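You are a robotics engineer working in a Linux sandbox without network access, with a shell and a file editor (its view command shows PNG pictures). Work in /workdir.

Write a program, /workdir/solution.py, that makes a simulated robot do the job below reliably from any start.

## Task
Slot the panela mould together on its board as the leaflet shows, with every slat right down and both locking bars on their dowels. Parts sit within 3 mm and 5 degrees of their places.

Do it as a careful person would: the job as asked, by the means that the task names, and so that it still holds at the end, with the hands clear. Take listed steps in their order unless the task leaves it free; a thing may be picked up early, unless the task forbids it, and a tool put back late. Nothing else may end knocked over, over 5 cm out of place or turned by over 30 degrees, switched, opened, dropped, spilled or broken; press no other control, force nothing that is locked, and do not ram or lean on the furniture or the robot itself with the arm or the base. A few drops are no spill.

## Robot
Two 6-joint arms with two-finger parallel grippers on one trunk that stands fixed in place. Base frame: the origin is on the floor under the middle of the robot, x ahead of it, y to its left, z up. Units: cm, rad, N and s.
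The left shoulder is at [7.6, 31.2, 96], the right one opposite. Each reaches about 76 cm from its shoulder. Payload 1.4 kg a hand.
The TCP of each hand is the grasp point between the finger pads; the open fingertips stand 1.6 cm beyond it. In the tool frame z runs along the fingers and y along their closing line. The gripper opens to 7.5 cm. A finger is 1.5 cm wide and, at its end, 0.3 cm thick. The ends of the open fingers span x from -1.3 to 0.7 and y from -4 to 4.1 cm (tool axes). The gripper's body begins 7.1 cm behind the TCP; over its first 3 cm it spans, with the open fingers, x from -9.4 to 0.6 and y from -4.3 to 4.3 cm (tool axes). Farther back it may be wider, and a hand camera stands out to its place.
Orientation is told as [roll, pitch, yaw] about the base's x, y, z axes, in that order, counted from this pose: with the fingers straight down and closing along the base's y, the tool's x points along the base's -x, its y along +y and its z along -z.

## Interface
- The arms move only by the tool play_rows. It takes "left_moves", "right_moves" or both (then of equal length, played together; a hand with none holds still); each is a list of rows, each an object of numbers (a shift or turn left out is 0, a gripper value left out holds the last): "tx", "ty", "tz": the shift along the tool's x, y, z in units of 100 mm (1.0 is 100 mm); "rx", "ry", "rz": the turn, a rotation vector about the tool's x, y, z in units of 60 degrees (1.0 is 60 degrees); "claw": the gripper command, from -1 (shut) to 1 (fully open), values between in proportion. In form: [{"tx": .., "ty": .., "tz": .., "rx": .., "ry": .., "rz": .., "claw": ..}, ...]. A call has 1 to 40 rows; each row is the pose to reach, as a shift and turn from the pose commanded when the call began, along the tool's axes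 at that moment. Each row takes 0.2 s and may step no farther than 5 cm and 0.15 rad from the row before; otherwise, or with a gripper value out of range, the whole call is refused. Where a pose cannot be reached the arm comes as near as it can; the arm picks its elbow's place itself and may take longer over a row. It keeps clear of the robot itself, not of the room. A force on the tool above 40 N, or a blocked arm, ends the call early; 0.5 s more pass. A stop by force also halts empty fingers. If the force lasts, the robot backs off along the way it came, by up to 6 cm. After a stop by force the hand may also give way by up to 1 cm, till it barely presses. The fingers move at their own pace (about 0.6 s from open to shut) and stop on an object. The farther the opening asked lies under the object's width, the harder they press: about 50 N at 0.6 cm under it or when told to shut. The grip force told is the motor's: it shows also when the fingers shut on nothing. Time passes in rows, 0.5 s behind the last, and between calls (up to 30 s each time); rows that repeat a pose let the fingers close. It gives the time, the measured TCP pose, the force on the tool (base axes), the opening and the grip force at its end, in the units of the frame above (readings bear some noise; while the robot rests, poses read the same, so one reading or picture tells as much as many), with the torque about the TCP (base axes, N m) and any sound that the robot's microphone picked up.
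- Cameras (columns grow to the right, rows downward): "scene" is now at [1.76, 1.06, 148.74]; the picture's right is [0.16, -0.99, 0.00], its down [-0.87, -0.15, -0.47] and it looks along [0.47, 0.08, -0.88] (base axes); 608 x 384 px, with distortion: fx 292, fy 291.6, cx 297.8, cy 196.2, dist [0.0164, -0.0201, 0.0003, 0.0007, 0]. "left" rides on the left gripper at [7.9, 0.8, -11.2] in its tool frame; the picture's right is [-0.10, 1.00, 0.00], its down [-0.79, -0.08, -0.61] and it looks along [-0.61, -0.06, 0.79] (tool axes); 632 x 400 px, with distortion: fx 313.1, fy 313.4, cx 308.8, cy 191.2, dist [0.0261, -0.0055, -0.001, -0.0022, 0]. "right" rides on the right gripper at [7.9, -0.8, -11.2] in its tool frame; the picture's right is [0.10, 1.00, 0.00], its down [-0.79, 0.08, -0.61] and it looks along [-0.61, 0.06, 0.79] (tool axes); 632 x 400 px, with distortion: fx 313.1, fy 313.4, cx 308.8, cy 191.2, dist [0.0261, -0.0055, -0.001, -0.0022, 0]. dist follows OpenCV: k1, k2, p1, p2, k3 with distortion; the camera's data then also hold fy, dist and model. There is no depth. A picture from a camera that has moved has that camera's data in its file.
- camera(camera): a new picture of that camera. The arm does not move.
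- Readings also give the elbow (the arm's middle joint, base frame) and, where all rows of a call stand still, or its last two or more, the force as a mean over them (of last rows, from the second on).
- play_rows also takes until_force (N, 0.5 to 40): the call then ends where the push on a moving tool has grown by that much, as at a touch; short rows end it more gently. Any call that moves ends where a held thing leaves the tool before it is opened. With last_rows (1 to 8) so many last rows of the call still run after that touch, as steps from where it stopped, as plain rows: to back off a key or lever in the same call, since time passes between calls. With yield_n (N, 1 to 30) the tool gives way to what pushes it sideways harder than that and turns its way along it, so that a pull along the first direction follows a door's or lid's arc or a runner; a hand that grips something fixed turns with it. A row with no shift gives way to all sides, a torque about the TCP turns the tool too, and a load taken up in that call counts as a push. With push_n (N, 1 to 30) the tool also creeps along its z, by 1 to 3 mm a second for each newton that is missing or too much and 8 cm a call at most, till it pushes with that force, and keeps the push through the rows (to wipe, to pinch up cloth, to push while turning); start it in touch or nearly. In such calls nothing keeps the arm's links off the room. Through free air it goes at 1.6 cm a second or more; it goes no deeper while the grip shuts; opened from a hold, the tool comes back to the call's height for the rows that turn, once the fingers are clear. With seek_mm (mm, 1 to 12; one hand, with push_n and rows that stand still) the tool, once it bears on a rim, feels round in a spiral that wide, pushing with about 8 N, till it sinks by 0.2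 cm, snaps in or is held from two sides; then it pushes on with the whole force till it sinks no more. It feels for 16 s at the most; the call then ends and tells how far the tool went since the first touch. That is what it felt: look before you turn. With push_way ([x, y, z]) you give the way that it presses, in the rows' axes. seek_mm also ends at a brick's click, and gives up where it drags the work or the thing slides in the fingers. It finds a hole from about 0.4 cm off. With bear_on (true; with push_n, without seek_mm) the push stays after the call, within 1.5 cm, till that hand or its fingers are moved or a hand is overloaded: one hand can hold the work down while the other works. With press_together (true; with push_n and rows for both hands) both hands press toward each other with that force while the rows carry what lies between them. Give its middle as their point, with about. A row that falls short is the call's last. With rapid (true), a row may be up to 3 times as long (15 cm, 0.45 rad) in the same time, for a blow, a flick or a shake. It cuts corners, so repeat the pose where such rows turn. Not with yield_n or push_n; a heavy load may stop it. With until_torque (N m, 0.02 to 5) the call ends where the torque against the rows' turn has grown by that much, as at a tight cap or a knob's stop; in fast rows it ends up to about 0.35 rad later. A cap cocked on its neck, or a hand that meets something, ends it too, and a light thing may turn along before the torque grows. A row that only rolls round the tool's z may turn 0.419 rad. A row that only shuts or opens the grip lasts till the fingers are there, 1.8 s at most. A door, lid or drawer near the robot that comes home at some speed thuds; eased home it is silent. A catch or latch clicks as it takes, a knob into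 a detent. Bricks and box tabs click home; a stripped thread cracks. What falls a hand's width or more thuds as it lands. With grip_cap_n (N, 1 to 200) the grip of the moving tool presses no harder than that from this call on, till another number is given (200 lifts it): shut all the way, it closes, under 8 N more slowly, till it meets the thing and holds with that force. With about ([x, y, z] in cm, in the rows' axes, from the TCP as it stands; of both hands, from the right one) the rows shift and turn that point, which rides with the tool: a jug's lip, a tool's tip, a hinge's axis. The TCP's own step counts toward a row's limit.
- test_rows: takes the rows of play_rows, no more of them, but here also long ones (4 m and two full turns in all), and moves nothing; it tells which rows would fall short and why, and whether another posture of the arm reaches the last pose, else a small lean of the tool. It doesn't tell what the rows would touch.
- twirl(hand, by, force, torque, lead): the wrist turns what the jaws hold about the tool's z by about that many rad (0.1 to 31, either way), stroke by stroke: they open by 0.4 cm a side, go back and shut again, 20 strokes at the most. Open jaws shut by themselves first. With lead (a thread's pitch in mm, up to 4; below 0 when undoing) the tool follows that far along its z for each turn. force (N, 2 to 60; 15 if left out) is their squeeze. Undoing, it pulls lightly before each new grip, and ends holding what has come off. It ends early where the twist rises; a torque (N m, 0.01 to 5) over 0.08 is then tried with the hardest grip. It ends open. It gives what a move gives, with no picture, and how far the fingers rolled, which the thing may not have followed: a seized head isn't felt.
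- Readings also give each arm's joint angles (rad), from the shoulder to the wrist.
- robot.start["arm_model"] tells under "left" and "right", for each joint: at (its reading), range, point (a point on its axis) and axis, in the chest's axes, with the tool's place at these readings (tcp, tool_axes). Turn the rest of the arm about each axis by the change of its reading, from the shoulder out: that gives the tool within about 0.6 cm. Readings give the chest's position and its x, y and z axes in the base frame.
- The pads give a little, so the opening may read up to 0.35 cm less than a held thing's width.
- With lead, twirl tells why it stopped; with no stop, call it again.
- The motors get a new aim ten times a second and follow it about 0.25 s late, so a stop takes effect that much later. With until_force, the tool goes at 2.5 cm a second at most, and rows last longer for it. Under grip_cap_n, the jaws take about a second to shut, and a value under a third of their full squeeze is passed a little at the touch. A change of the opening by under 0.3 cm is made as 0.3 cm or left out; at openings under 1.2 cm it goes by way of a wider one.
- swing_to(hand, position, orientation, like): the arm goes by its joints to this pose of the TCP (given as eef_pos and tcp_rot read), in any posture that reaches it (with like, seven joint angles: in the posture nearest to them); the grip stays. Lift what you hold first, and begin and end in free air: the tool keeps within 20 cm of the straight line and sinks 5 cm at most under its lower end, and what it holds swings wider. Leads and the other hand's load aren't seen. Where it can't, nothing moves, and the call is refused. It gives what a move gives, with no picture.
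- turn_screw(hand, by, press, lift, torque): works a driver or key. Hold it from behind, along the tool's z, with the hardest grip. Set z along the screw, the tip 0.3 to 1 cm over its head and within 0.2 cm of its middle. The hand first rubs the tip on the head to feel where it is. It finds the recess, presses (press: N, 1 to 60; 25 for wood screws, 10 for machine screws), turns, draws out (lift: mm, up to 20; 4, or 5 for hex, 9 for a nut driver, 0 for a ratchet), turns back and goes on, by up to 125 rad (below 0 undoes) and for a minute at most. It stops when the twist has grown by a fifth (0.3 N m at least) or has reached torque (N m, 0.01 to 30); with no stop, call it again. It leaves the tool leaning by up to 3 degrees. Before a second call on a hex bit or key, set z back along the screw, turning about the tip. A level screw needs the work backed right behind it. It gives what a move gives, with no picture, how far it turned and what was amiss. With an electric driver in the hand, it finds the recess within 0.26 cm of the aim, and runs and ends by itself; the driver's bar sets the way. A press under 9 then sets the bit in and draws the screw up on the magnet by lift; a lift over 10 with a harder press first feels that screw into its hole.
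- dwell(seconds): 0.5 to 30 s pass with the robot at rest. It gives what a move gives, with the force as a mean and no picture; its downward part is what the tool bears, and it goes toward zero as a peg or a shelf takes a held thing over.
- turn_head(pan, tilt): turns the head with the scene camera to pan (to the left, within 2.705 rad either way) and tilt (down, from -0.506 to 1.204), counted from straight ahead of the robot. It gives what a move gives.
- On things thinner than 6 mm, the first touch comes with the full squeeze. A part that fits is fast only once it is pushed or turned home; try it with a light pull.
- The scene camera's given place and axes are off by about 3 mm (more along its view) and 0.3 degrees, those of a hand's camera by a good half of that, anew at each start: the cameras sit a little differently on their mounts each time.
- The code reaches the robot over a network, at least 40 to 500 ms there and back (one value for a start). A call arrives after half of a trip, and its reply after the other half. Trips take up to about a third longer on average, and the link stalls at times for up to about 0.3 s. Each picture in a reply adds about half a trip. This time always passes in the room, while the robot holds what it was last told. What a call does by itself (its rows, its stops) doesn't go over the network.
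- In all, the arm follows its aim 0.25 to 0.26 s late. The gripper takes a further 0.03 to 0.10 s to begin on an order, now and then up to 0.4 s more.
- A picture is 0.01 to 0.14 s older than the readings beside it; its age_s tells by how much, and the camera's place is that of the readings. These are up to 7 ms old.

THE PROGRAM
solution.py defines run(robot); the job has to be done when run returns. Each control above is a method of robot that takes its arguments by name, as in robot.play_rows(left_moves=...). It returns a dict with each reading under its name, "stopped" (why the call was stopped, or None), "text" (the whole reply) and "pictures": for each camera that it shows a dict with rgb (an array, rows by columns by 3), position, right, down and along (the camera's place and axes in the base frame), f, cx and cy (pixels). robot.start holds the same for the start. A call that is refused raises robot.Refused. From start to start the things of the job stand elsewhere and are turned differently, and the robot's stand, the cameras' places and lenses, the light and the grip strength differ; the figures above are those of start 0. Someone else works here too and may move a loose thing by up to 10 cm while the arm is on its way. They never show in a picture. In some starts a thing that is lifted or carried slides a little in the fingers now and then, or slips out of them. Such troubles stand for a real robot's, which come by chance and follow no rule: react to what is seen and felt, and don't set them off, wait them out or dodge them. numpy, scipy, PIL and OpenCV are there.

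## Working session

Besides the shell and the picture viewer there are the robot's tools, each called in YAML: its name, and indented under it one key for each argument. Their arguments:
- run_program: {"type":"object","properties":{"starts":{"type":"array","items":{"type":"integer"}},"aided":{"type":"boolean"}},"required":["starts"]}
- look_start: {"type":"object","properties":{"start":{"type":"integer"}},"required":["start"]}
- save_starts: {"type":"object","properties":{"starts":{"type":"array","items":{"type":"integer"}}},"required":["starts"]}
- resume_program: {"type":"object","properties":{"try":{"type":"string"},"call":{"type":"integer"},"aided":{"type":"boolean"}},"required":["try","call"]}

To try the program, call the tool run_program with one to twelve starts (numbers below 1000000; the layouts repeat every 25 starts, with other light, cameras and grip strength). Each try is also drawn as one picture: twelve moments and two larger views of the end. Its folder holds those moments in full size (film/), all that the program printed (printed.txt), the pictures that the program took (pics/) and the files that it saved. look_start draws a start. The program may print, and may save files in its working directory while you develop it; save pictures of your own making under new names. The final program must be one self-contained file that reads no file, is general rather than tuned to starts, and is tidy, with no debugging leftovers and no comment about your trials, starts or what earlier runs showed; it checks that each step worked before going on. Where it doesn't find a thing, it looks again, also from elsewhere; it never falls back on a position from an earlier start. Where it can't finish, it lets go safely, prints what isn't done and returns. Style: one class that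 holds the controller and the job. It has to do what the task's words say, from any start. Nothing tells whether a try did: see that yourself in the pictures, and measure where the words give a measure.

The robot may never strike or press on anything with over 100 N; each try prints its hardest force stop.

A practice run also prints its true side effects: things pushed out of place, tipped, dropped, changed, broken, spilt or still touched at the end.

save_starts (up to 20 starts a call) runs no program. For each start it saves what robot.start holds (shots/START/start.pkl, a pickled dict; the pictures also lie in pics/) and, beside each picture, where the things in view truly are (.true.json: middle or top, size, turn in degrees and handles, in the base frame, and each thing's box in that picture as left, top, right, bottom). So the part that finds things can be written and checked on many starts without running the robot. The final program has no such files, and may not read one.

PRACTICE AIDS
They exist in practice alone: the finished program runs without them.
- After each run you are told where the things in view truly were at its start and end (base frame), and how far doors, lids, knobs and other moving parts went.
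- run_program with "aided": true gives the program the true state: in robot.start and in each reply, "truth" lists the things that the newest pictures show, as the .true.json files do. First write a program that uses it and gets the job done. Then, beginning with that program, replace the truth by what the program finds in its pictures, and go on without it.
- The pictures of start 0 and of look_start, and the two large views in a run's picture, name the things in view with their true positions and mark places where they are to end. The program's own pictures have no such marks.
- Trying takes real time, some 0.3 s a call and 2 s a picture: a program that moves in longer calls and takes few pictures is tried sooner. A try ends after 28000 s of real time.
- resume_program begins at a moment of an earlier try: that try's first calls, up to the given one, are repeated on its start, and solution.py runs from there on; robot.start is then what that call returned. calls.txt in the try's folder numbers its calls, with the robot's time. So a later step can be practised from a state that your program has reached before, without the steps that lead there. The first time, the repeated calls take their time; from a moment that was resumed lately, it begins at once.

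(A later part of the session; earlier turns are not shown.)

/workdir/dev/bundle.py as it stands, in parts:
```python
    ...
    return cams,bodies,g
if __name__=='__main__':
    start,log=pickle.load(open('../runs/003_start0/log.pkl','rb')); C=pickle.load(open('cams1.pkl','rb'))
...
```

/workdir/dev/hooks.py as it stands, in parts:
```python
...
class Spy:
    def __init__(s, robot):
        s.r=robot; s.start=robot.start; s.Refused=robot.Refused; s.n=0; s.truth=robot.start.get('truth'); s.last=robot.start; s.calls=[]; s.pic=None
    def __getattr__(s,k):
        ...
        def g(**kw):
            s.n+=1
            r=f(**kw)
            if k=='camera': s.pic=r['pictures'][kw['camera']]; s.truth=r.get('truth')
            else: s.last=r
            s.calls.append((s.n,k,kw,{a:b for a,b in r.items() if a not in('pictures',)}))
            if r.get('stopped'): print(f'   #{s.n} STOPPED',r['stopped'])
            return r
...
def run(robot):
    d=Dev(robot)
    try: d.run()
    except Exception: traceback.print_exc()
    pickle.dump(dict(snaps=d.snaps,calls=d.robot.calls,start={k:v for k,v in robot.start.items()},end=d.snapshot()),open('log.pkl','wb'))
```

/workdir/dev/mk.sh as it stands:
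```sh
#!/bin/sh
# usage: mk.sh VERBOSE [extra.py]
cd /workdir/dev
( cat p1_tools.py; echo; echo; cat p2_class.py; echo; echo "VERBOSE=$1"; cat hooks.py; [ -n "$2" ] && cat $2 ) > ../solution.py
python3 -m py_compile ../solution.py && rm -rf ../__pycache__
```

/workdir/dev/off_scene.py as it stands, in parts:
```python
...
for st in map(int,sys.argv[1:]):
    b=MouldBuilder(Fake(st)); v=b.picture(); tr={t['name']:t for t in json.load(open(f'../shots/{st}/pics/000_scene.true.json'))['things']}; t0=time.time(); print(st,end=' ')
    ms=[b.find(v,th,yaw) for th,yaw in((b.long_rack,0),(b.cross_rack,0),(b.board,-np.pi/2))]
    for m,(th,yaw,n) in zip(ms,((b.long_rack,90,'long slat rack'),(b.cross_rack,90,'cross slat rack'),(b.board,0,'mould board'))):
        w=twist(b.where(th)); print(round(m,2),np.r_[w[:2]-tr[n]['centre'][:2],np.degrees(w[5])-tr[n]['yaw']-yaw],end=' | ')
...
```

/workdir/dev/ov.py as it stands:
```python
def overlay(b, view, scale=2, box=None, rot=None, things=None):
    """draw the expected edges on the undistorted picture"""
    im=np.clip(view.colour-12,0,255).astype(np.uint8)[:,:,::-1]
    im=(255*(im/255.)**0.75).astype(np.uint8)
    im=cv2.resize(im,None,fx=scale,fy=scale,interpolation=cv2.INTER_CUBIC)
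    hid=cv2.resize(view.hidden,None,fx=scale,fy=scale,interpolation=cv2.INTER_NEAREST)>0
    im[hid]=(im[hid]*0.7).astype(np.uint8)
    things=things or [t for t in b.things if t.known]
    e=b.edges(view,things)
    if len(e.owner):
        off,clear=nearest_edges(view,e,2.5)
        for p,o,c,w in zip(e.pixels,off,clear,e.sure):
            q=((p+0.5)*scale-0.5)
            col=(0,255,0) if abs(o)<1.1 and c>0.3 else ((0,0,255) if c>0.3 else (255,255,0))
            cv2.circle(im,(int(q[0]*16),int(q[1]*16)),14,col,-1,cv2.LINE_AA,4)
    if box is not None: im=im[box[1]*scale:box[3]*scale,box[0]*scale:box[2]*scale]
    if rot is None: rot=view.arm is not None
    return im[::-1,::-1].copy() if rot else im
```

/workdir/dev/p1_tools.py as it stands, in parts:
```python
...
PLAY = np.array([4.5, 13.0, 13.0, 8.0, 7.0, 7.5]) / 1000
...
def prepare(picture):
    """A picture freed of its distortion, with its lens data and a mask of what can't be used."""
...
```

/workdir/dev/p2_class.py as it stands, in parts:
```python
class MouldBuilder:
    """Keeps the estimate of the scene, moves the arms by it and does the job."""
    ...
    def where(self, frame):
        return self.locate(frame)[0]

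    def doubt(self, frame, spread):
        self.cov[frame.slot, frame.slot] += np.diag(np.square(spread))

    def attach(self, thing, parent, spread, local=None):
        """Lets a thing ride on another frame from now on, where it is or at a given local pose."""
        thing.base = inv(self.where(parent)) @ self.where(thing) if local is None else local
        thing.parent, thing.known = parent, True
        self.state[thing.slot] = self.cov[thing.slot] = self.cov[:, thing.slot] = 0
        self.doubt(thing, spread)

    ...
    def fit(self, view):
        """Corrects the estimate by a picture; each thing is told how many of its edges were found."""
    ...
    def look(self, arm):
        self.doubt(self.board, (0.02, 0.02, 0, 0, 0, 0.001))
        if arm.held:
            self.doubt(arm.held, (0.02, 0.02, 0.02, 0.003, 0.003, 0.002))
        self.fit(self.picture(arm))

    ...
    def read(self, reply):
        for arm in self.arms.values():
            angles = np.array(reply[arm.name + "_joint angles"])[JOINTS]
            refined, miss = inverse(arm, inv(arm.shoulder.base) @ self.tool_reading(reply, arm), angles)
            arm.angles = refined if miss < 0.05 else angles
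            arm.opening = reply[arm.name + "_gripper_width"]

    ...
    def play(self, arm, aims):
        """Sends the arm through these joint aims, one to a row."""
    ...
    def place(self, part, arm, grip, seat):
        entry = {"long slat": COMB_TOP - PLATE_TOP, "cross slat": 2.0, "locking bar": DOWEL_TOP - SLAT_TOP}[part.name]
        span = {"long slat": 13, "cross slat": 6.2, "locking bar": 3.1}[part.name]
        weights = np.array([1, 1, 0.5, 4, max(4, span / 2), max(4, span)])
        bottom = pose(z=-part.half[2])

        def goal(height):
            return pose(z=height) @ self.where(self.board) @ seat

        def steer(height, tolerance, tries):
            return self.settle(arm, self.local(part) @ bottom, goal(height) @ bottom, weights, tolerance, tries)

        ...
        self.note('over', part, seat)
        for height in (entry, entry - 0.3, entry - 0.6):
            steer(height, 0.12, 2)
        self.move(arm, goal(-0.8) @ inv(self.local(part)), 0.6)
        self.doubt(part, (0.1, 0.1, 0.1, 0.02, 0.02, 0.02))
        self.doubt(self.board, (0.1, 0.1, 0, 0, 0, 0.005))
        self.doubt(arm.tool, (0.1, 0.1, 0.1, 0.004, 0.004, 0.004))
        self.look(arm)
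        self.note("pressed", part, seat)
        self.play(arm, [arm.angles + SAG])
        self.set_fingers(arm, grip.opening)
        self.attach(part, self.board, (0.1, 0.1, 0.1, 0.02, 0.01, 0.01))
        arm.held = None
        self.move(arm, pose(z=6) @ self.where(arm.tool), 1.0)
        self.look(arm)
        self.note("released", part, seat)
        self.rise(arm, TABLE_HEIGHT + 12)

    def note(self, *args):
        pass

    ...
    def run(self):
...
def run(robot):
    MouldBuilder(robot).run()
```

View /workdir/runs/005_start0/film.png

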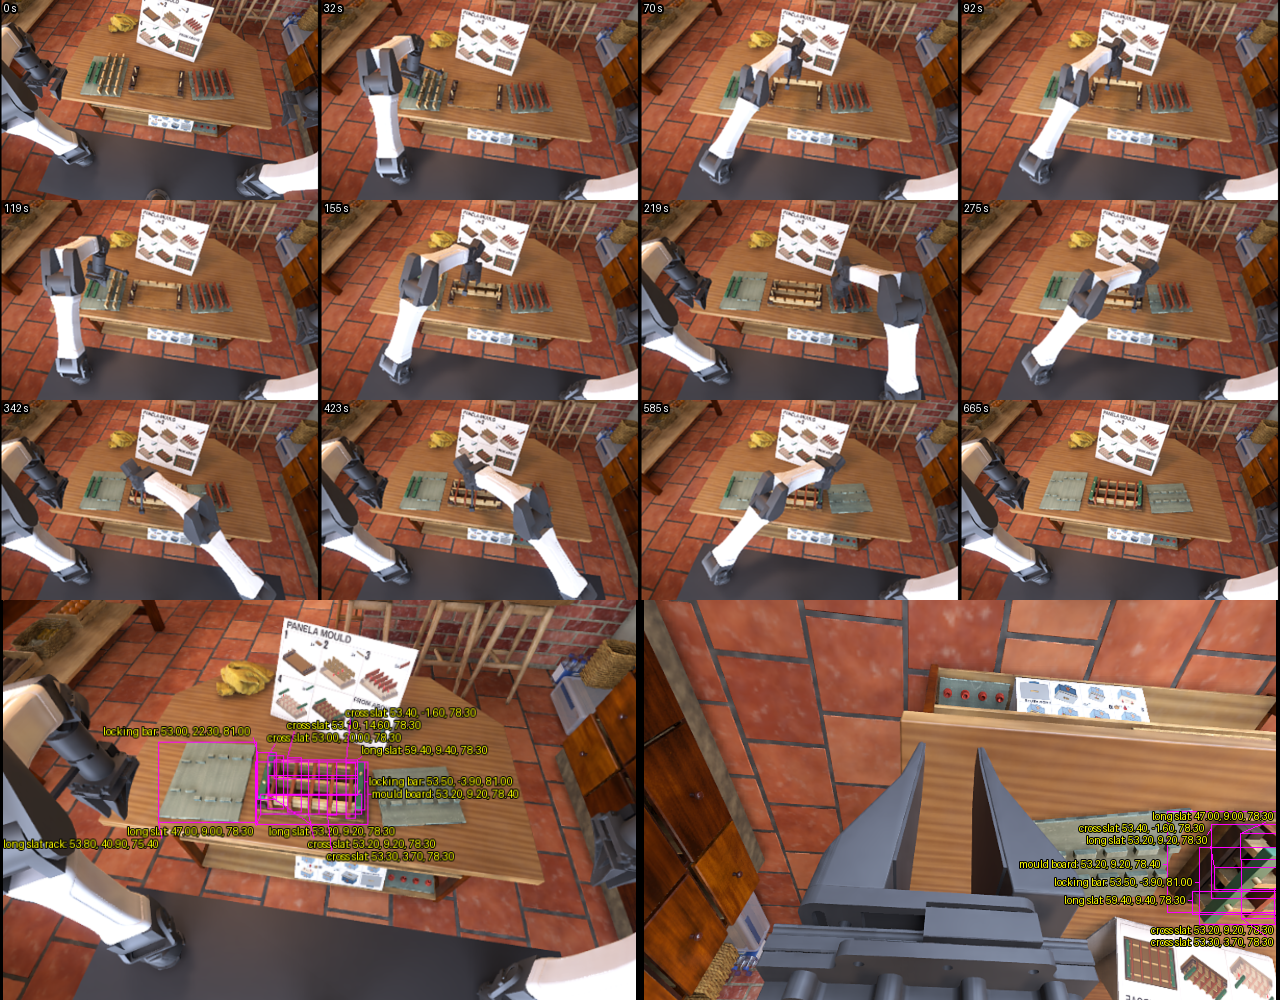

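```bash
cd /workdir; grep -v "settle\|^  \[" runs/005_start0/printed.txt | cut -c1-170; du -sh runs/005_start0
```

```text
   find #6 long rack 0.7748582532411568
   find #6 cross rack 0.9338995447069606
   find #6 board 0.8829867905451046
== #10 t=19 long slat by left seat [0.  6.2 0. ] grip [ -2.7   -0.41   2.07  19.61 -19.61  88.44] cost 0.36
   grip #24 long slat 4.19
   over #84 [ 0.13  0.13  1.99 -1.81  0.73 -0.16] true [ 0.21 -0.    2.5 ] yaw 0.0 tilt 2 board [53.2, 9.4] -89.0
   pressed #92 [-0.06  0.02 -0.03 -0.7  -0.09 -0.11] true [-0.09  0.    0.  ] yaw 0.0 tilt 0 board [53.2, 9.4] -89.0
   released #96 [-0.03  0.   -0.02 -0.26 -0.07  0.08] true [-0.09  0.    0.  ] yaw 0.0 tilt 0 board [53.2, 9.4] -89.0
== #96 t=112 long slat by left seat [0. 0. 0.] grip [ -2.7   -0.28   2.1   15.69 -15.69  89.  ] cost 0.00
   grip #105 long slat 4.19
   over #116 [ 0.04 -0.06  2.08 -0.3   0.13 -0.21] true [-0.  -0.1  2.1] yaw 0.0 tilt 0 board [53.2, 9.4] -89.0
   pressed #122 [ 0.06 -0.03  0.   -0.11 -0.06 -0.  ] true [ 0.1 -0.   0. ] yaw 0.0 tilt 0 board [53.2, 9.4] -89.0
   released #126 [ 0.06 -0.03 -0.01  0.   -0.07 -0.01] true [ 0.1 -0.1  0. ] yaw 0.0 tilt 0 board [53.2, 9.4] -89.0
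== #126 t=156 long slat by left seat [ 0.  -6.2  0. ] grip [ -2.7   -0.28   2.1   15.69 -15.69  89.  ] cost 0.00
   grip #135 long slat 4.19
   over #148 [ 0.04 -0.02  2.2   0.04 -0.08 -0.04] true [ 0.09 -0.    2.2 ] yaw 0.0 tilt 0 board [53.2, 9.4] -89.0
   pressed #154 [ 0.07 -0.02 -0.    0.04 -0.04 -0.07] true [ 0.09 -0.    0.  ] yaw 0.0 tilt 0 board [53.2, 9.4] -89.0
   released #158 [ 0.06 -0.02  0.    0.1  -0.03 -0.11] true [ 0.09 -0.    0.  ] yaw 0.0 tilt 0 board [53.2, 9.4] -89.0
== #158 t=200 cross slat by right seat [10.8  0.  90. ] grip [ -3.48   0.     2.     0.   -20.     0.  ] cost 0.03
   grip #171 cross slat 0.93
   over #189 [-0.03 -0.02  2.12 -0.23 -0.06 -0.01] true [ 0.01 -0.    2.1 ] yaw 90.0 tilt 0 board [53.2, 9.4] -89.0
   pressed #195 [-0.12 -0.1   0.03  0.31  0.19 -0.58] true [-0.09 -0.    0.  ] yaw 91.0 tilt 0 board [53.2, 9.4] -89.0
   released #199 [-0.1   0.05  0.05  1.25  0.21  0.2 ] true [-0.09 -0.    0.  ] yaw 91.0 tilt 0 board [53.2, 9.3] -89.0
== #200 t=255 cross slat by left seat [-10.8   0.   90. ] grip [ -3.61   0.     1.97   0.   -25.     0.  ] cost 0.26
   grip #223 cross slat 0.93
   over #239 [-0.04 -0.05  2.32 -0.62  0.24 -0.19] true [-0.01 -0.2   2.1 ] yaw 90.0 tilt 1 board [53.2, 9.3] -89.0
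   pressed #246 [ 0.03 -0.02  2.08  0.1  -0.69  0.25] true [ 0.09 -0.1   1.8 ] yaw 90.0 tilt 0 board [53.2, 9.3] -89.0
   released #250 [ 0.05  0.1   2.34 -0.48 -0.89  0.47] true [-0.01 -0.1   0.  ] yaw 90.0 tilt 0 board [53.2, 9.3] -89.0
== #250 t=315 cross slat by right seat [-5.4  0.  90. ] grip [ -4.08   0.     1.74   0.   -45.     0.  ] cost 3.36
   grip #261 cross slat 0.93
   over #286 [-0.07  0.1   2.25 -0.06 -0.13 -0.05] true [-0.   0.2  2.2] yaw 90.0 tilt 1 board [53.2, 9.3] -89.0
   pressed #294 [-0.15 -0.15  0.16 -0.61 -0.82 -0.16] true [ 0.09 -0.1   0.1 ] yaw 90.0 tilt 1 board [53.2, 9.3] -89.0
   released #298 [-0.07 -0.17  0.26 -1.37 -1.17 -0.32] true [ 0.09 -0.1   0.  ] yaw 90.0 tilt 0 board [53.2, 9.3] -89.0
== #299 t=374 cross slat by right seat [ 0.  0. 90.] grip [ -3.97   0.     1.81   0.   -40.     0.  ] cost 1.07
   grip #310 cross slat 0.93
   over #331 [-0.07 -0.02  2.14  0.02 -0.59  0.17] true [ 0.1 -0.   2. ] yaw 90.0 tilt 1 board [53.2, 9.3] -89.0
   pressed #336 [-0.23 -0.07  0.19 -0.56 -0.6  -0.08] true [ 0.1 -0.   0. ] yaw 90.0 tilt 1 board [53.2, 9.3] -89.0
   released #340 [-0.22 -0.07  0.2  -1.17 -0.27 -0.3 ] true [ 0.1 -0.1  0. ] yaw 90.0 tilt 0 board [53.2, 9.3] -89.0
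== #341 t=423 cross slat by right seat [ 5.4  0.  90. ] grip [ -3.73   0.     1.92   0.   -30.     0.  ] cost 0.52
   grip #357 cross slat 0.93
   over #376 [-0.02 -0.02  2.27 -0.15 -0.08 -0.08] true [0.21 0.1  2.  ] yaw 91.0 tilt 1 board [53.2, 9.3] -89.0
   pressed #383 [-0.1  -0.11  2.07 -0.8  -1.52 -0.83] true [0.11 0.1  1.8 ] yaw 90.0 tilt 1 board [53.2, 9.3] -89.0
   released #387 [-0.29 -0.2   0.81 -2.32 -0.81 -0.83] true [-0.1 -0.1  0. ] yaw 90.0 tilt 0 board [53.2, 9.3] -89.0
== #387 t=475 cross slat by right seat [10.8  0.  90. ] grip [ -3.48   0.     2.     0.   -20.     0.  ] cost 0.03
   grip #402 cross slat 0.93
   over #436 [-0.04  0.02  2.15 -0.26  0.04  0.02] true [-0.09 -0.    2.3 ] yaw 91.0 tilt 0 board [53.2, 9.3] -89.0
   pressed #440 [-0.2  -0.05 -0.13  0.28  1.42 -0.27] true [-0.09 -0.    0.  ] yaw 90.0 tilt 0 board [53.2, 9.3] -89.0
   released #444 [-0.16  0.3   0.01  1.64  0.9  -0.11] true [ 0.01 -0.    0.  ] yaw 91.0 tilt 0 board [53.2, 9.2] -89.0
== #445 t=537 locking bar by left seat [13.1  0.  90. ] grip [ -0.66   0.     1.08   0.   -35.     0.  ] cost 0.81
   grip #460 locking bar 1.71
   over #501 [-0.03  0.01  2.56 -0.26 -0.18 -0.6 ] true [-0.13  0.    2.2 ] yaw 91.0 tilt 0 board [53.2, 9.2] -89.0
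   pressed #508 [ 0.27 -0.01  0.06 -0.22 -0.8   0.21] true [ 0.17 -0.    0.2 ] yaw 91.0 tilt 0 board [53.2, 9.2] -89.0
   released #512 [ 0.4  -0.    0.13 -0.17 -0.9   0.31] true [ 0.17 -0.    0.  ] yaw 91.0 tilt 0 board [53.2, 9.2] -89.0
== #512 t=610 locking bar by left seat [-13.1   0.   90. ] grip [ -0.28   0.     1.2    0.   -20.     0.  ] cost 0.01
   grip #529 locking bar 1.71
   over #547 [-0.01  0.01  2.35  0.38  0.14  0.16] true [0.03 0.   2.3 ] yaw 90.0 tilt 0 board [53.2, 9.2] -89.0
   pressed #553 [ 0.02  0.03  0.51  0.3   0.25 -0.04] true [0.03 0.   0.4 ] yaw 90.0 tilt 0 board [53.2, 9.2] -89.0
   released #557 [ 0.06  0.03  0.66 -0.14  0.25 -0.03] true [0.03 0.   0.  ] yaw 90.0 tilt 0 board [53.2, 9.2] -89.0
134M	runs/005_start0
```

```bash
cd /workdir; df -h . | tail -1; du -sh runs/005_start0/*; sed -n 1,75p runs/005_start0/printed.txt | cut -c1-175
```

```text
/dev/vda        252G  1.7G   80G   3% /
12K	runs/005_start0/calls.txt
3.9M	runs/005_start0/film
2.0M	runs/005_start0/film.png
86M	runs/005_start0/log.pkl
43M	runs/005_start0/pics
40K	runs/005_start0/printed.txt
44K	runs/005_start0/solution.py
   find #6 long rack 0.7748582532411568
   find #6 cross rack 0.9338995447069606
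   find #6 board 0.8829867905451046
  [9] #8 t=16 r run:778 bb0.83/102 cr0.65/78 cs0.98/43 cs0.48/39 cs0.80/41 cs0.88/43 cs0.84/41 cpu0.6
  [10] #10 t=19 l run:778 bb0.95/101 lr0.84/37 ls0.91/53 ls0.89/52 ls0.84/70 lb0.94/41 lb0.91/44 cpu0.6
== #10 t=19 long slat by left seat [0.  6.2 0. ] grip [ -2.7   -0.41   2.07  19.61 -19.61  88.44] cost 0.36
  [11] #13 t=32 l pick:697 lr0.53/39 ls0.79/150 ls0.98/52 lb0.91/46 lb0.98/30 cpu0.3
  [12] #15 t=34 l pick:699 lr0.33/38 ls0.84/140 ls0.87/109 lb0.90/33 lb0.96/20 cpu0.4
     settle #15+3 [ 0.06  0.38 -0.44  0.34  0.04  0.26] -> [ 0.01 -0.05  0.22  0.42 -0.21  0.55] True
     settle #18+1 [ 0.01 -0.05 -0.38  0.42 -0.21  0.55] -> [-0.   -0.11 -0.16  0.17 -0.06 -0.46] True
     settle #19+2 [-0.   -0.11 -0.86  0.17 -0.06 -0.46] -> [-0.01 -0.01  0.14  0.75 -0.61 -0.07] True
     settle #21+2 [-0.   -0.   -0.56  0.75 -0.61 -0.07] -> [-0.01 -0.07  0.14  0.69 -0.93 -0.08] True
   grip #24 long slat 4.19
  [13] #25 t=43 l pick:706 lr0.45/23 ls0.66/113 ls0.78/110 lb0.94/16 lb1.00/14 cpu0.3
  [14] #27 t=46 l pick:710 lr0.64/42 ls0.65/117 ls1.00/6 lb0.90/50 cpu0.3
  [15] #29 t=54 l place:727 bb0.87/82 lr0.44/17 ls0.75/107 ls0.84/21 cpu0.3
     settle #30+6 [ 0.07  0.3   0.48  0.64 -0.04  0.13] -> [ 0.06  0.15  0.5   0.52 -0.31  0.09] False
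  [16] #37 t=61 l place:736 bb0.83/64 lr0.50/6 ls0.51/130 ls0.74/13 cpu0.3
     settle #37+1 [ 0.05  0.12  0.28  0.9  -0.76  0.08] -> [ 0.11  0.34  0.17  1.39 -0.87 -0.3 ] False
     settle #38+10 [ 0.11  0.34  0.17  1.39 -0.87 -0.3 ] -> [-0.08  0.    0.06  0.62 -0.49  0.24] False
  [17] #49 t=71 l place:736 bb0.80/66 lr0.50/6 ls0.65/126 ls0.76/11 cpu0.3
     settle #49+1 [-0.09  0.01  0.08  1.19 -0.1   0.03] -> [ 0.05  0.03  0.51  1.3  -0.59 -0.15] False
     settle #50+10 [ 0.05  0.03  0.51  1.3  -0.59 -0.15] -> [ 0.05 -0.03  0.38  1.37 -0.1   0.03] False
  [18] #61 t=80 l place:736 bb0.76/60 lr0.45/5 ls0.90/127 ls0.66/12 cpu0.3
     settle #61+1 [ 0.04 -0.    0.47  2.21  0.07 -0.1 ] -> [ 0.08  0.07  0.48  2.32 -0.2  -0.03] False
     settle #62+10 [ 0.08  0.07  0.48  2.32 -0.2  -0.03] -> [ 0.04  0.14 -0.18  1.64 -0.46  0.21] False
  [19] #73 t=90 l place:736 bb0.79/68 lr0.49/7 ls0.92/127 ls0.77/13 cpu0.3
     settle #73+1 [-0.12  0.17 -0.17  1.99 -0.47  0.27] -> [ 0.   -0.11 -0.36  1.36 -0.56  0.12] False
     settle #74+10 [ 0.   -0.11 -0.36  1.36 -0.56  0.12] -> [-0.11 -0.07  0.11  1.81 -0.73  0.16] False
   over #84 [ 0.13  0.13  1.99 -1.81  0.73 -0.16] true [ 0.21 -0.    2.5 ] yaw 0.0 tilt 2 board [53.2, 9.4] -89.0
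     settle #84+2 [-0.1  -0.06 -0.19  1.81 -0.73  0.16] -> [-0.03 -0.1   0.02  1.97 -1.16 -0.01] False
     settle #86+2 [-0.03 -0.09 -0.28  1.97 -1.16 -0.01] -> [-0.01 -0.05  0.11  2.39 -0.31 -0.07] False
     settle #88+2 [-0.01 -0.04 -0.19  2.39 -0.31 -0.07] -> [ 0.05 -0.04  0.06  2.4  -0.2   0.09] False
  [20] #92 t=106 l place:747 bb0.82/53 lr0.69/4 ls0.90/107 ls0.62/7 cpu0.3
   pressed #92 [-0.06  0.02 -0.03 -0.7  -0.09 -0.11] true [-0.09  0.    0.  ] yaw 0.0 tilt 0 board [53.2, 9.4] -89.0
  [21] #96 t=112 l place:754 bb0.93/36 lr0.46/22 ls0.95/138 ls0.83/26 cpu0.3
   released #96 [-0.03  0.   -0.02 -0.26 -0.07  0.08] true [-0.09  0.    0.  ] yaw 0.0 tilt 0 board [53.2, 9.4] -89.0
== #96 t=112 long slat by left seat [0. 0. 0.] grip [ -2.7   -0.28   2.1   15.69 -15.69  89.  ] cost 0.00
  [22] #98 t=119 l pick:697 lr0.57/61 ls0.83/146 ls1.00/46 lb0.96/27 lb1.00/20 cpu0.3
  [23] #100 t=122 l pick:699 lr0.46/56 ls0.75/150 ls0.90/127 lb1.00/15 lb1.00/15 cpu0.4
     settle #100+1 [ 0.05 -0.1  -0.38  0.5  -0.01 -0.26] -> [ 0.09 -0.04  0.04  0.5  -0.22 -0.43] True
     settle #101+1 [ 0.09 -0.04 -0.56  0.5  -0.22 -0.43] -> [-0.06 -0.11  0.14  0.1  -0.22 -0.2 ] True
     settle #102+1 [-0.05 -0.12 -0.56  0.1  -0.22 -0.2 ] -> [ 0.07  0.06  0.13  0.38 -0.77 -0.09] True
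     settle #103+1 [ 0.08  0.05 -0.57  0.38 -0.77 -0.09] -> [-0.08 -0.04 -0.05  0.21 -0.6  -0.15] True
   grip #105 long slat 4.19
  [24] #106 t=127 l pick:706 lr0.33/40 ls0.64/117 ls0.83/114 lb1.00/12 lb1.00/11 cpu0.4
  [25] #108 t=131 l pick:710 lr0.66/43 ls0.73/119 ls1.00/11 cpu0.2
  [26] #110 t=138 l place:727 bb0.87/93 lr0.66/14 cr0.78/9 ls0.84/113 ls0.83/42 cs0.86/3 cpu0.5
     settle #111+1 [ 0.21  0.23  0.14  0.65 -0.41  0.04] -> [ 0.05  0.12  0.15  0.48 -0.08  0.1 ] True
  [27] #113 t=142 l place:736 bb0.80/87 lr0.49/7 ls0.88/73 ls0.89/98 ls0.82/36 cpu0.5
     settle #113+1 [ 0.03  0.09 -0.13  0.48 -0.12  0.21] -> [-0.15 -0.04 -0.08  0.17  0.05 -0.13] False
     settle #114+1 [-0.15 -0.04 -0.08  0.17  0.05 -0.13] -> [ 0.01  0.05  0.06  0.24 -0.33  0.19] True
  [28] #116 t=144 l place:736 bb0.78/89 lr0.45/8 ls0.90/74 ls0.90/99 ls0.80/35 cpu0.4
     settle #116+0 [-0.04  0.07  0.02  0.3  -0.13  0.21] -> [-0.04  0.07  0.02  0.3  -0.13  0.21] True
   over #116 [ 0.04 -0.06  2.08 -0.3   0.13 -0.21] true [-0.  -0.1  2.1] yaw 0.0 tilt 0 board [53.2, 9.4] -89.0
     settle #116+1 [-0.04  0.07 -0.28  0.3  -0.13  0.21] -> [ 0.08  0.02  0.1   0.23 -0.3   0.03] True
     settle #117+2 [ 0.08  0.02 -0.2   0.23 -0.3   0.03] -> [ 0.11 -0.01  0.02  0.18 -0.51  0.07] False
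     settle #119+1 [ 0.11 -0.01 -0.28  0.18 -0.51  0.07] -> [-0.04 -0.01 -0.04  0.35 -0.19  0.13] True
  [29] #122 t=150 l place:747 bb0.83/111 lr0.45/19 ls0.80/72 ls0.94/110 ls0.79/26 cpu0.5
   pressed #122 [ 0.06 -0.03  0.   -0.11 -0.06 -0.  ] true [ 0.1 -0.   0. ] yaw 0.0 tilt 0 board [53.2, 9.4] -89.0
  [30] #126 t=156 l place:754 bb0.84/119 lr0.60/26 cr0.92/4 ls0.90/94 ls0.97/143 ls0.83/50 cs0.91/19 cpu0.6
   released #126 [ 0.06 -0.03 -0.01  0.   -0.07 -0.01] true [ 0.1 -0.1  0. ] yaw 0.0 tilt 0 board [53.2, 9.4] -89.0
== #126 t=156 long slat by left seat [ 0.  -6.2  0. ] grip [ -2.7   -0.28   2.1   15.69 -15.69  89.  ] cost 0.00
  [31] #128 t=164 l pick:697 lr0.63/77 ls0.86/147 lb1.00/22 lb0.97/19 cpu0.2
  [32] #130 t=166 l pick:699 lr0.64/84 ls0.72/149 lb1.00/13 lb1.00/15 cpu0.3
     settle #130+1 [ 0.07 -0.12 -0.35  0.3   0.03 -0.29] -> [ 0.01 -0.04  0.16  0.3  -0.14 -0.23] True
     settle #131+1 [ 0.01 -0.04 -0.44  0.3  -0.14 -0.23] -> [-0.05 -0.05 -0.05  0.3  -0.14 -0.23] True
     settle #132+1 [-0.05 -0.05 -0.75  0.3  -0.14 -0.23] -> [ 0.04 -0.04  0.09  0.29 -0.57 -0.19] True
     settle #133+1 [ 0.05 -0.05 -0.61  0.29 -0.57 -0.19] -> [-0.04 -0.05  0.03  0.29 -0.68 -0.23] True
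   grip #135 long slat 4.19
  [33] #136 t=171 l pick:706 bb0.76/15 lr0.54/76 ls0.67/125 lb1.00/10 lb1.00/8 cpu0.3
  [34] #138 t=175 l pick:710 lr0.67/47 ls0.76/118 lb1.00/12 cpu0.2
  [35] #140 t=182 l place:727 bb0.83/101 lr0.76/27 cr0.80/7 ls0.97/35 ls1.00/4 ls0.83/107 cs0.86/10 cs0.91/8 cs0.97/5 cpu0.6
     settle #141+2 [ 0.24  0.27  0.29  0.6  -0.48 -0.11] -> [ 0.06  0.15  0.18  0.25 -0.16  0.01] True
  [36] #144 t=186 l place:736 bb0.71/132 lr0.74/37 cr1.00/4 ls0.80/38 ls0.91/71 ls0.92/105 cs0.94/15 cs0.97/6 cpu0.6
```

```bash
cd /workdir/dev; cat > rp.py <<'EOF'
"""offline replay helpers"""
import sys,pickle,json,time,glob
exec(open('/workdir/dev/p1_tools.py').read()+open('/workdir/dev/p2_class.py').read()+open('/workdir/dev/ov.py').read())
np.set_printoptions(precision=2,suppress=True,linewidth=220)
def deg(t): return np.r_[t[:3],np.degrees(t[3:])]
def load(run):
    return pickle.load(open(glob.glob(f'/workdir/runs/{run}*/log.pkl')[0],'rb'))
def restore(sn,after=False):
    b=MouldBuilder.__new__(MouldBuilder); b.__dict__.update(pickle.loads(sn['before']))
    p=dict(sn['pic']); p['rgb']=cv2.imdecode(p['rgb'],1)
    v=prepare(p); v.hidden=np.unpackbits(sn['hidden']).reshape(v.hidden.shape)
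    v.arm=b.arms.get(sn['arm']); v.frame,v.mount=(v.arm.tool,v.arm.mount) if v.arm else (b.head,np.eye(4))
    if after: b.state=sn['after']
    return b,v
def sheet(ims,cols,out='/workdir/pics/o.png'):
    h=max(i.shape[0] for i in ims); w=max(i.shape[1] for i in ims)
    ims=[np.pad(i,((0,h-i.shape[0]),(0,w-i.shape[1]),(0,0))) for i in ims]
    while len(ims)%cols: ims.append(np.zeros_like(ims[0]))
    cv2.imwrite(out,np.vstack([np.hstack(ims[i:i+cols]) for i in range(0,len(ims),cols)]))
if __name__=='__main__':
    # rp.py run scale cols idx[b|r]...   b: before the fit, r: refit now, n: no overlay
    L=load(sys.argv[1]); sc=float(sys.argv[2]); ims=[]
    for a in sys.argv[4:]:
        i=int(a.rstrip('brn')); b,v=restore(L['snaps'][i],a[-1] not in 'br')
        if a[-1]=='r': b.fit(v)
        im=overlay(b,v,2,things=None) if a[-1]!='n' else (lambda x:x[::-1,::-1].copy() if v.arm else x)(cv2.resize(np.clip(v.colour-12,0,255).astype(np.uint8)[:,:,::-1],None,fx=2,fy=2,interpolation=cv2.INTER_CUBIC))
        im=cv2.resize(im,None,fx=sc/2,fy=sc/2,interpolation=cv2.INTER_AREA)
        cv2.putText(im,f"{a} {L['snaps'][i]['where'][1]}",(5,15),0,0.5,(0,255,255),1); ims.append(im)
    sheet(ims,int(sys.argv[3]))
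EOF
grep -n "^  \[\|==" ../runs/005_start0/printed.txt | sed -n 38,66p | cut -c1-150
```

```text
93:  [42] #163 t=215 r pick:699 bb0.71/101 cr0.71/63 ls0.75/48 ls0.81/39 ls0.98/37 cs0.98/42 cs0.86/47 cs0.95/58 cs0.91/39 cs0.99/13 cpu0.6
99:  [43] #172 t=223 r pick:706 bb0.70/115 cr0.64/47 ls0.74/45 ls0.78/27 ls0.91/31 cs1.00/36 cs0.93/61 cs0.98/72 cs0.98/19 cs1.00/10 cpu0.6
100:  [44] #174 t=227 r pick:710 bb0.79/96 lr0.93/6 cr0.73/78 ls0.82/71 ls0.81/64 ls0.95/48 cs0.97/36 cs0.82/44 cs0.91/40 cs0.91/44 cs0.94/43 cpu0.7
101:  [45] #176 t=230 r place:727 bb0.82/93 lr0.80/10 cr0.65/56 ls0.82/79 ls0.89/100 ls0.93/87 cs0.64/35 cs0.91/46 cs0.93/27 cs0.94/13 cs0.96/7 cpu0.6
102:  [46] #178 t=232 r place:730 bb0.78/72 lr0.93/8 cr0.70/62 ls0.83/73 ls0.93/89 ls0.98/85 cs0.78/31 cs0.91/53 cs0.98/21 cs1.00/9 cpu0.6
105:  [47] #185 t=238 r place:736 bb0.75/71 lr0.74/4 cr0.67/64 ls0.85/68 ls0.90/76 ls0.98/101 cs0.73/37 cs0.96/49 cs1.00/14 cs0.88/8 cpu0.6
108:  [48] #189 t=241 r place:736 bb0.81/72 cr0.68/67 ls0.79/64 ls0.87/65 ls0.98/98 cs0.81/36 cs0.94/48 cs0.97/12 cs0.98/7 cpu0.4
114:  [49] #195 t=248 r place:747 bb0.68/73 cr0.67/70 ls0.81/57 ls0.91/51 ls0.97/92 cs0.84/36 cs0.97/46 cs1.00/10 cs0.98/4 cpu0.6
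116:  [50] #199 t=253 r place:754 bb0.77/87 lr0.91/10 cr0.72/60 ls0.81/66 ls0.85/98 ls0.95/99 cs0.45/17 cs0.91/52 cs1.00/20 cs0.96/10 cpu0.6
118:== #200 t=255 cross slat by left seat [-10.8   0.   90. ] grip [ -3.61   0.     1.97   0.   -25.     0.  ] cost 0.26
119:  [51] #203 t=267 l pick:697 bb0.86/64 lr0.99/3 cr0.78/57 ls0.87/80 ls0.92/97 ls0.89/44 cs0.54/30 cs0.94/60 cs0.91/19 cs0.96/13 cs0.94/9 cpu0.6
120:  [52] #205 t=270 l pick:699 bb0.86/52 cr0.75/61 ls0.79/69 ls0.87/60 ls0.94/97 cs0.66/40 cs0.97/52 cs0.99/12 cs0.98/9 cs0.98/7 cpu0.6
126:  [53] #224 t=286 l pick:706 bb0.92/54 cr0.80/66 ls0.81/51 ls0.90/39 ls0.94/79 cs0.73/38 cs0.97/48 cs0.98/11 cs1.00/8 cs0.95/5 cpu0.6
127:  [54] #226 t=290 l pick:710 bb0.85/41 lr0.95/4 cr0.74/57 ls0.87/76 ls0.94/98 ls0.98/35 cs0.67/35 cs0.93/55 cs0.89/23 cs1.00/16 cs0.95/11 cpu0.6
128:  [55] #228 t=293 l place:727 bb0.77/74 lr0.78/53 ls0.84/78 ls0.95/92 ls0.97/70 cs0.61/41 lb0.51/8 cpu0.5
129:  [56] #230 t=296 l place:730 bb0.74/60 lr0.73/55 ls0.81/73 ls0.94/66 ls0.97/82 cs0.69/37 lb0.51/4 cpu0.5
132:  [57] #236 t=301 l place:736 bb0.75/51 lr0.73/57 ls0.65/63 ls0.97/55 ls0.95/78 cs0.76/37 cpu0.5
135:  [58] #239 t=303 l place:736 bb0.72/51 lr0.74/56 ls0.66/64 ls0.95/54 ls0.96/83 cs0.66/39 cpu0.3
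141:  [59] #246 t=310 l place:747 bb0.72/52 lr0.70/57 ls0.63/61 ls0.95/49 ls0.94/86 cs0.66/35 cpu0.4
143:  [60] #250 t=315 l place:754 bb0.77/65 lr0.76/53 ls0.86/80 ls0.96/88 ls0.99/52 cs0.51/22 lb0.33/8 cpu0.4
145:== #250 t=315 cross slat by right seat [-5.4  0.  90. ] grip [ -4.08   0.     1.74   0.   -45.     0.  ] cost 3.36
146:  [61] #253 t=324 r pick:697 bb0.74/93 cr0.61/55 ls0.63/45 ls0.83/21 ls0.84/7 cs0.69/33 cs0.87/36 cs0.95/33 cs0.99/26 cpu0.4
147:  [62] #255 t=327 r pick:699 bb0.64/90 cr0.64/87 ls0.47/33 ls0.57/16 ls0.18/4 cs0.96/46 cs0.95/50 cs0.98/33 cs0.99/18 cpu0.5
153:  [63] #262 t=333 r pick:706 bb0.61/88 cr0.57/89 ls0.46/15 ls0.60/9 cs0.98/32 cs0.90/57 cs0.82/43 cs0.34/14 cpu0.5
154:  [64] #264 t=337 r pick:710 bb0.77/89 cr0.69/52 ls0.62/49 ls0.87/25 ls1.00/9 cs0.88/31 cs0.90/33 cs0.96/29 cs0.99/30 cpu0.5
155:  [65] #266 t=342 r place:727 bb0.79/41 lr0.67/45 ls0.71/74 ls0.88/73 ls0.99/16 cs0.16/39 cs0.67/31 cpu0.5
156:  [66] #268 t=344 r place:730 bb0.63/43 lr0.64/37 ls0.31/66 ls0.85/52 ls0.95/77 cs0.17/56 cs0.50/26 cpu0.5
159:  [67] #281 t=355 r place:736 bb0.65/61 lr0.69/30 ls0.44/54 ls0.70/45 ls0.92/70 cs0.19/43 cs0.59/30 cpu0.5
162:  [68] #286 t=359 r place:736 bb0.41/57 lr0.64/30 ls0.39/54 ls0.61/38 ls0.52/69 cs0.16/41 cs0.40/64 cpu0.4
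```

```bash
cd /workdir/dev; python3 rp.py 005 1.1 2 13 17 58 59 68 121
```

```text
(no output)
```

View /workdir/pics/o.png

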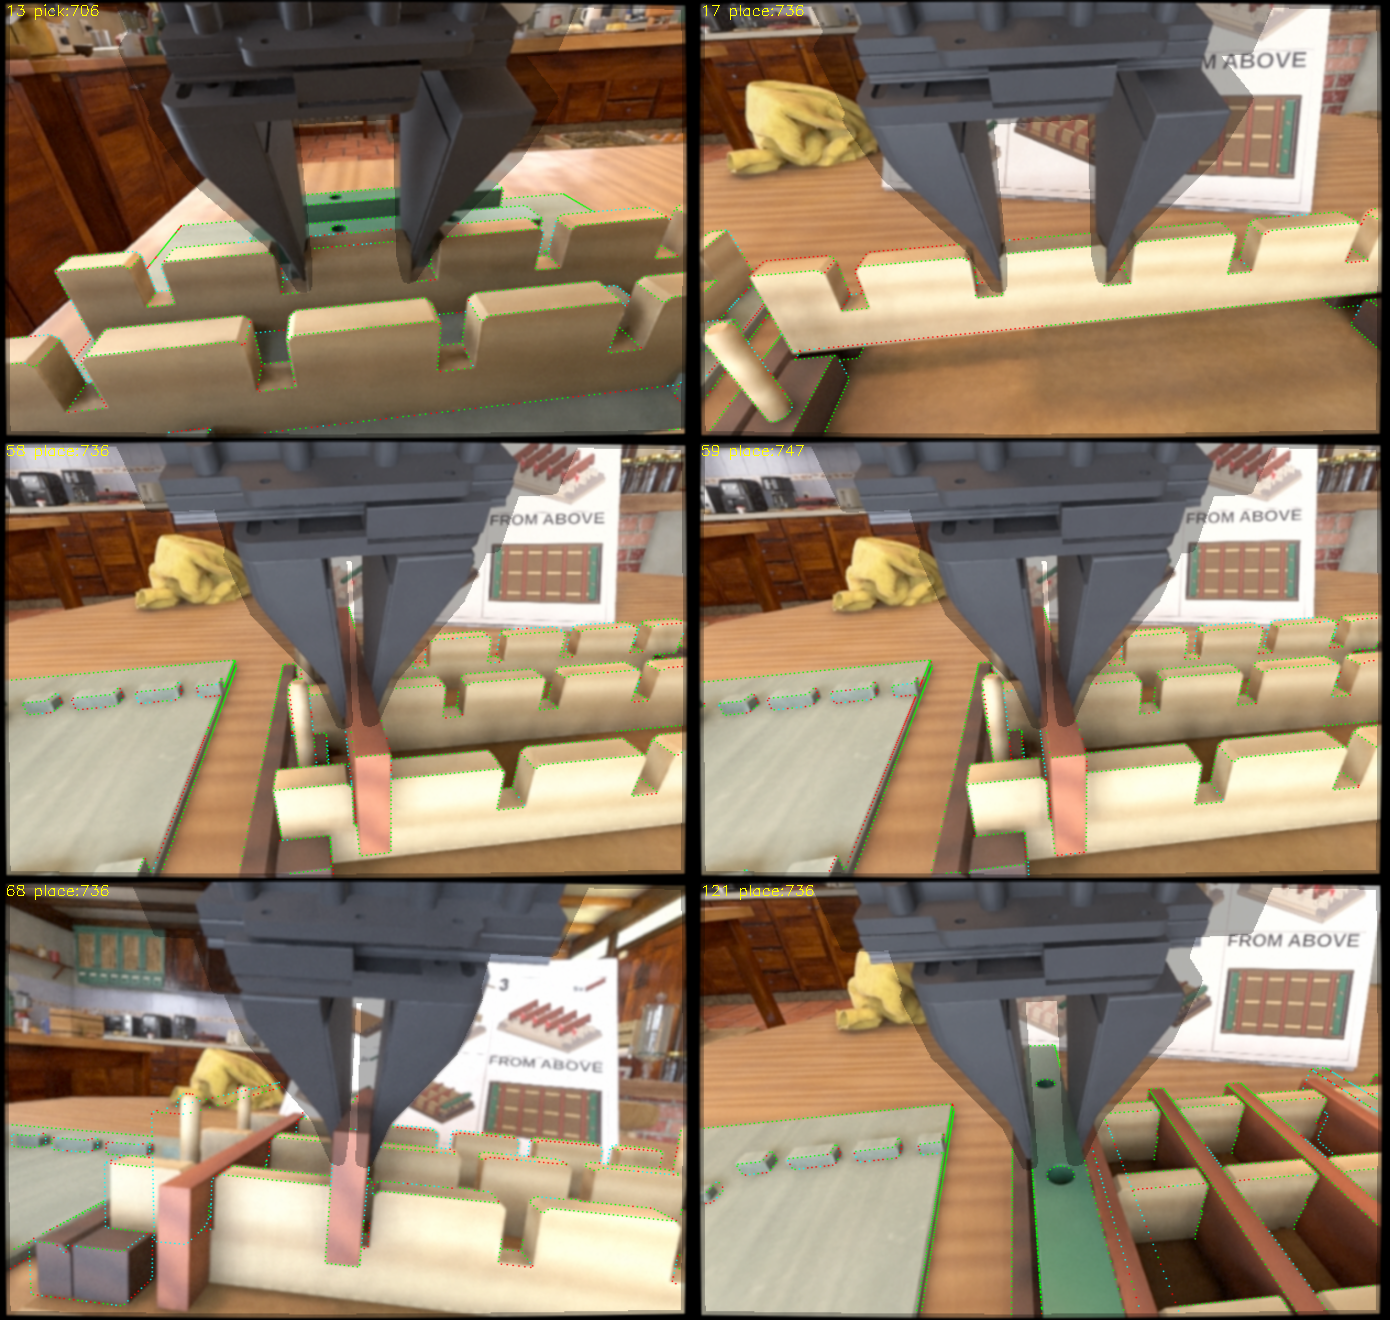

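```bash
cd /workdir/dev; python3 - <<'EOF'
s=open('p2_class.py').read()
s=s.replace("weights = np.array([1, 1, 0.5, 4, max(4, span / 2), max(4, span)])","weights = np.array([1, 1, 0.4, 2, span / 2, max(4, span)])")
s=s.replace('''        self.note("pressed", part, seat)
''','''        self.note("pressed", part, seat)
        if self.where(part)[2, 3] - goal(0)[2, 3] > 0.35:
            phases = np.arange(25)[:, None] * np.array([1.05, 0.8, 0.8, 0.6, 0.9, 0.7])
            self.play(arm, list(arm.aim + 1.6 * PLAY * np.sin(phases) * np.minimum(1, np.arange(24, -1, -1) / 10)[:, None]))
            self.doubt(part, (0.1, 0.1, 0.1, 0.02, 0.02, 0.02))
            self.doubt(self.board, (0.1, 0.1, 0, 0, 0, 0.005))
            self.look(arm)
            self.note("pressed", part, seat)
''')
s=s.replace('''        self.attach(part, self.board, (0.1, 0.1, 0.1, 0.02, 0.01, 0.01))
''','''        self.attach(part, self.board, (0.08, 0.06, 0.5, 0.02, 0.03, 0.01), seat)
''')
open('p2_class.py','w').write(s)
s=open('hooks.py').read()
s=s.replace("            if r.get('stopped')","""            for t in r.get('truth') or []:
                if 'rack' in t['name'] or 'board' in t['name']:
                    o=s.seen.get(t['name']); c=np.r_[t['centre'][:2],t['yaw']/10]
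                    if o is None or norm(c-o)>0.35:
                        s.seen[t['name']]=c
                        if o is not None: print(f'   #{s.n} MOVED',t['name'],o,c)
            if r.get('stopped')""")
s=s.replace("s.calls=[];","s.calls=[]; s.seen={};")
s=s.replace("    try: d.run()\n","    t0=time.time()\n    try: d.run()\n").replace("    pickle.dump(dict(snaps","    print('real',round(time.time()-t0),'pics',len(d.snaps)); print('.\\n'*60)\n    pickle.dump(dict(snaps")
open('hooks.py','w').write(s)
EOF
./mk.sh 2
```

```text
(no output)
```

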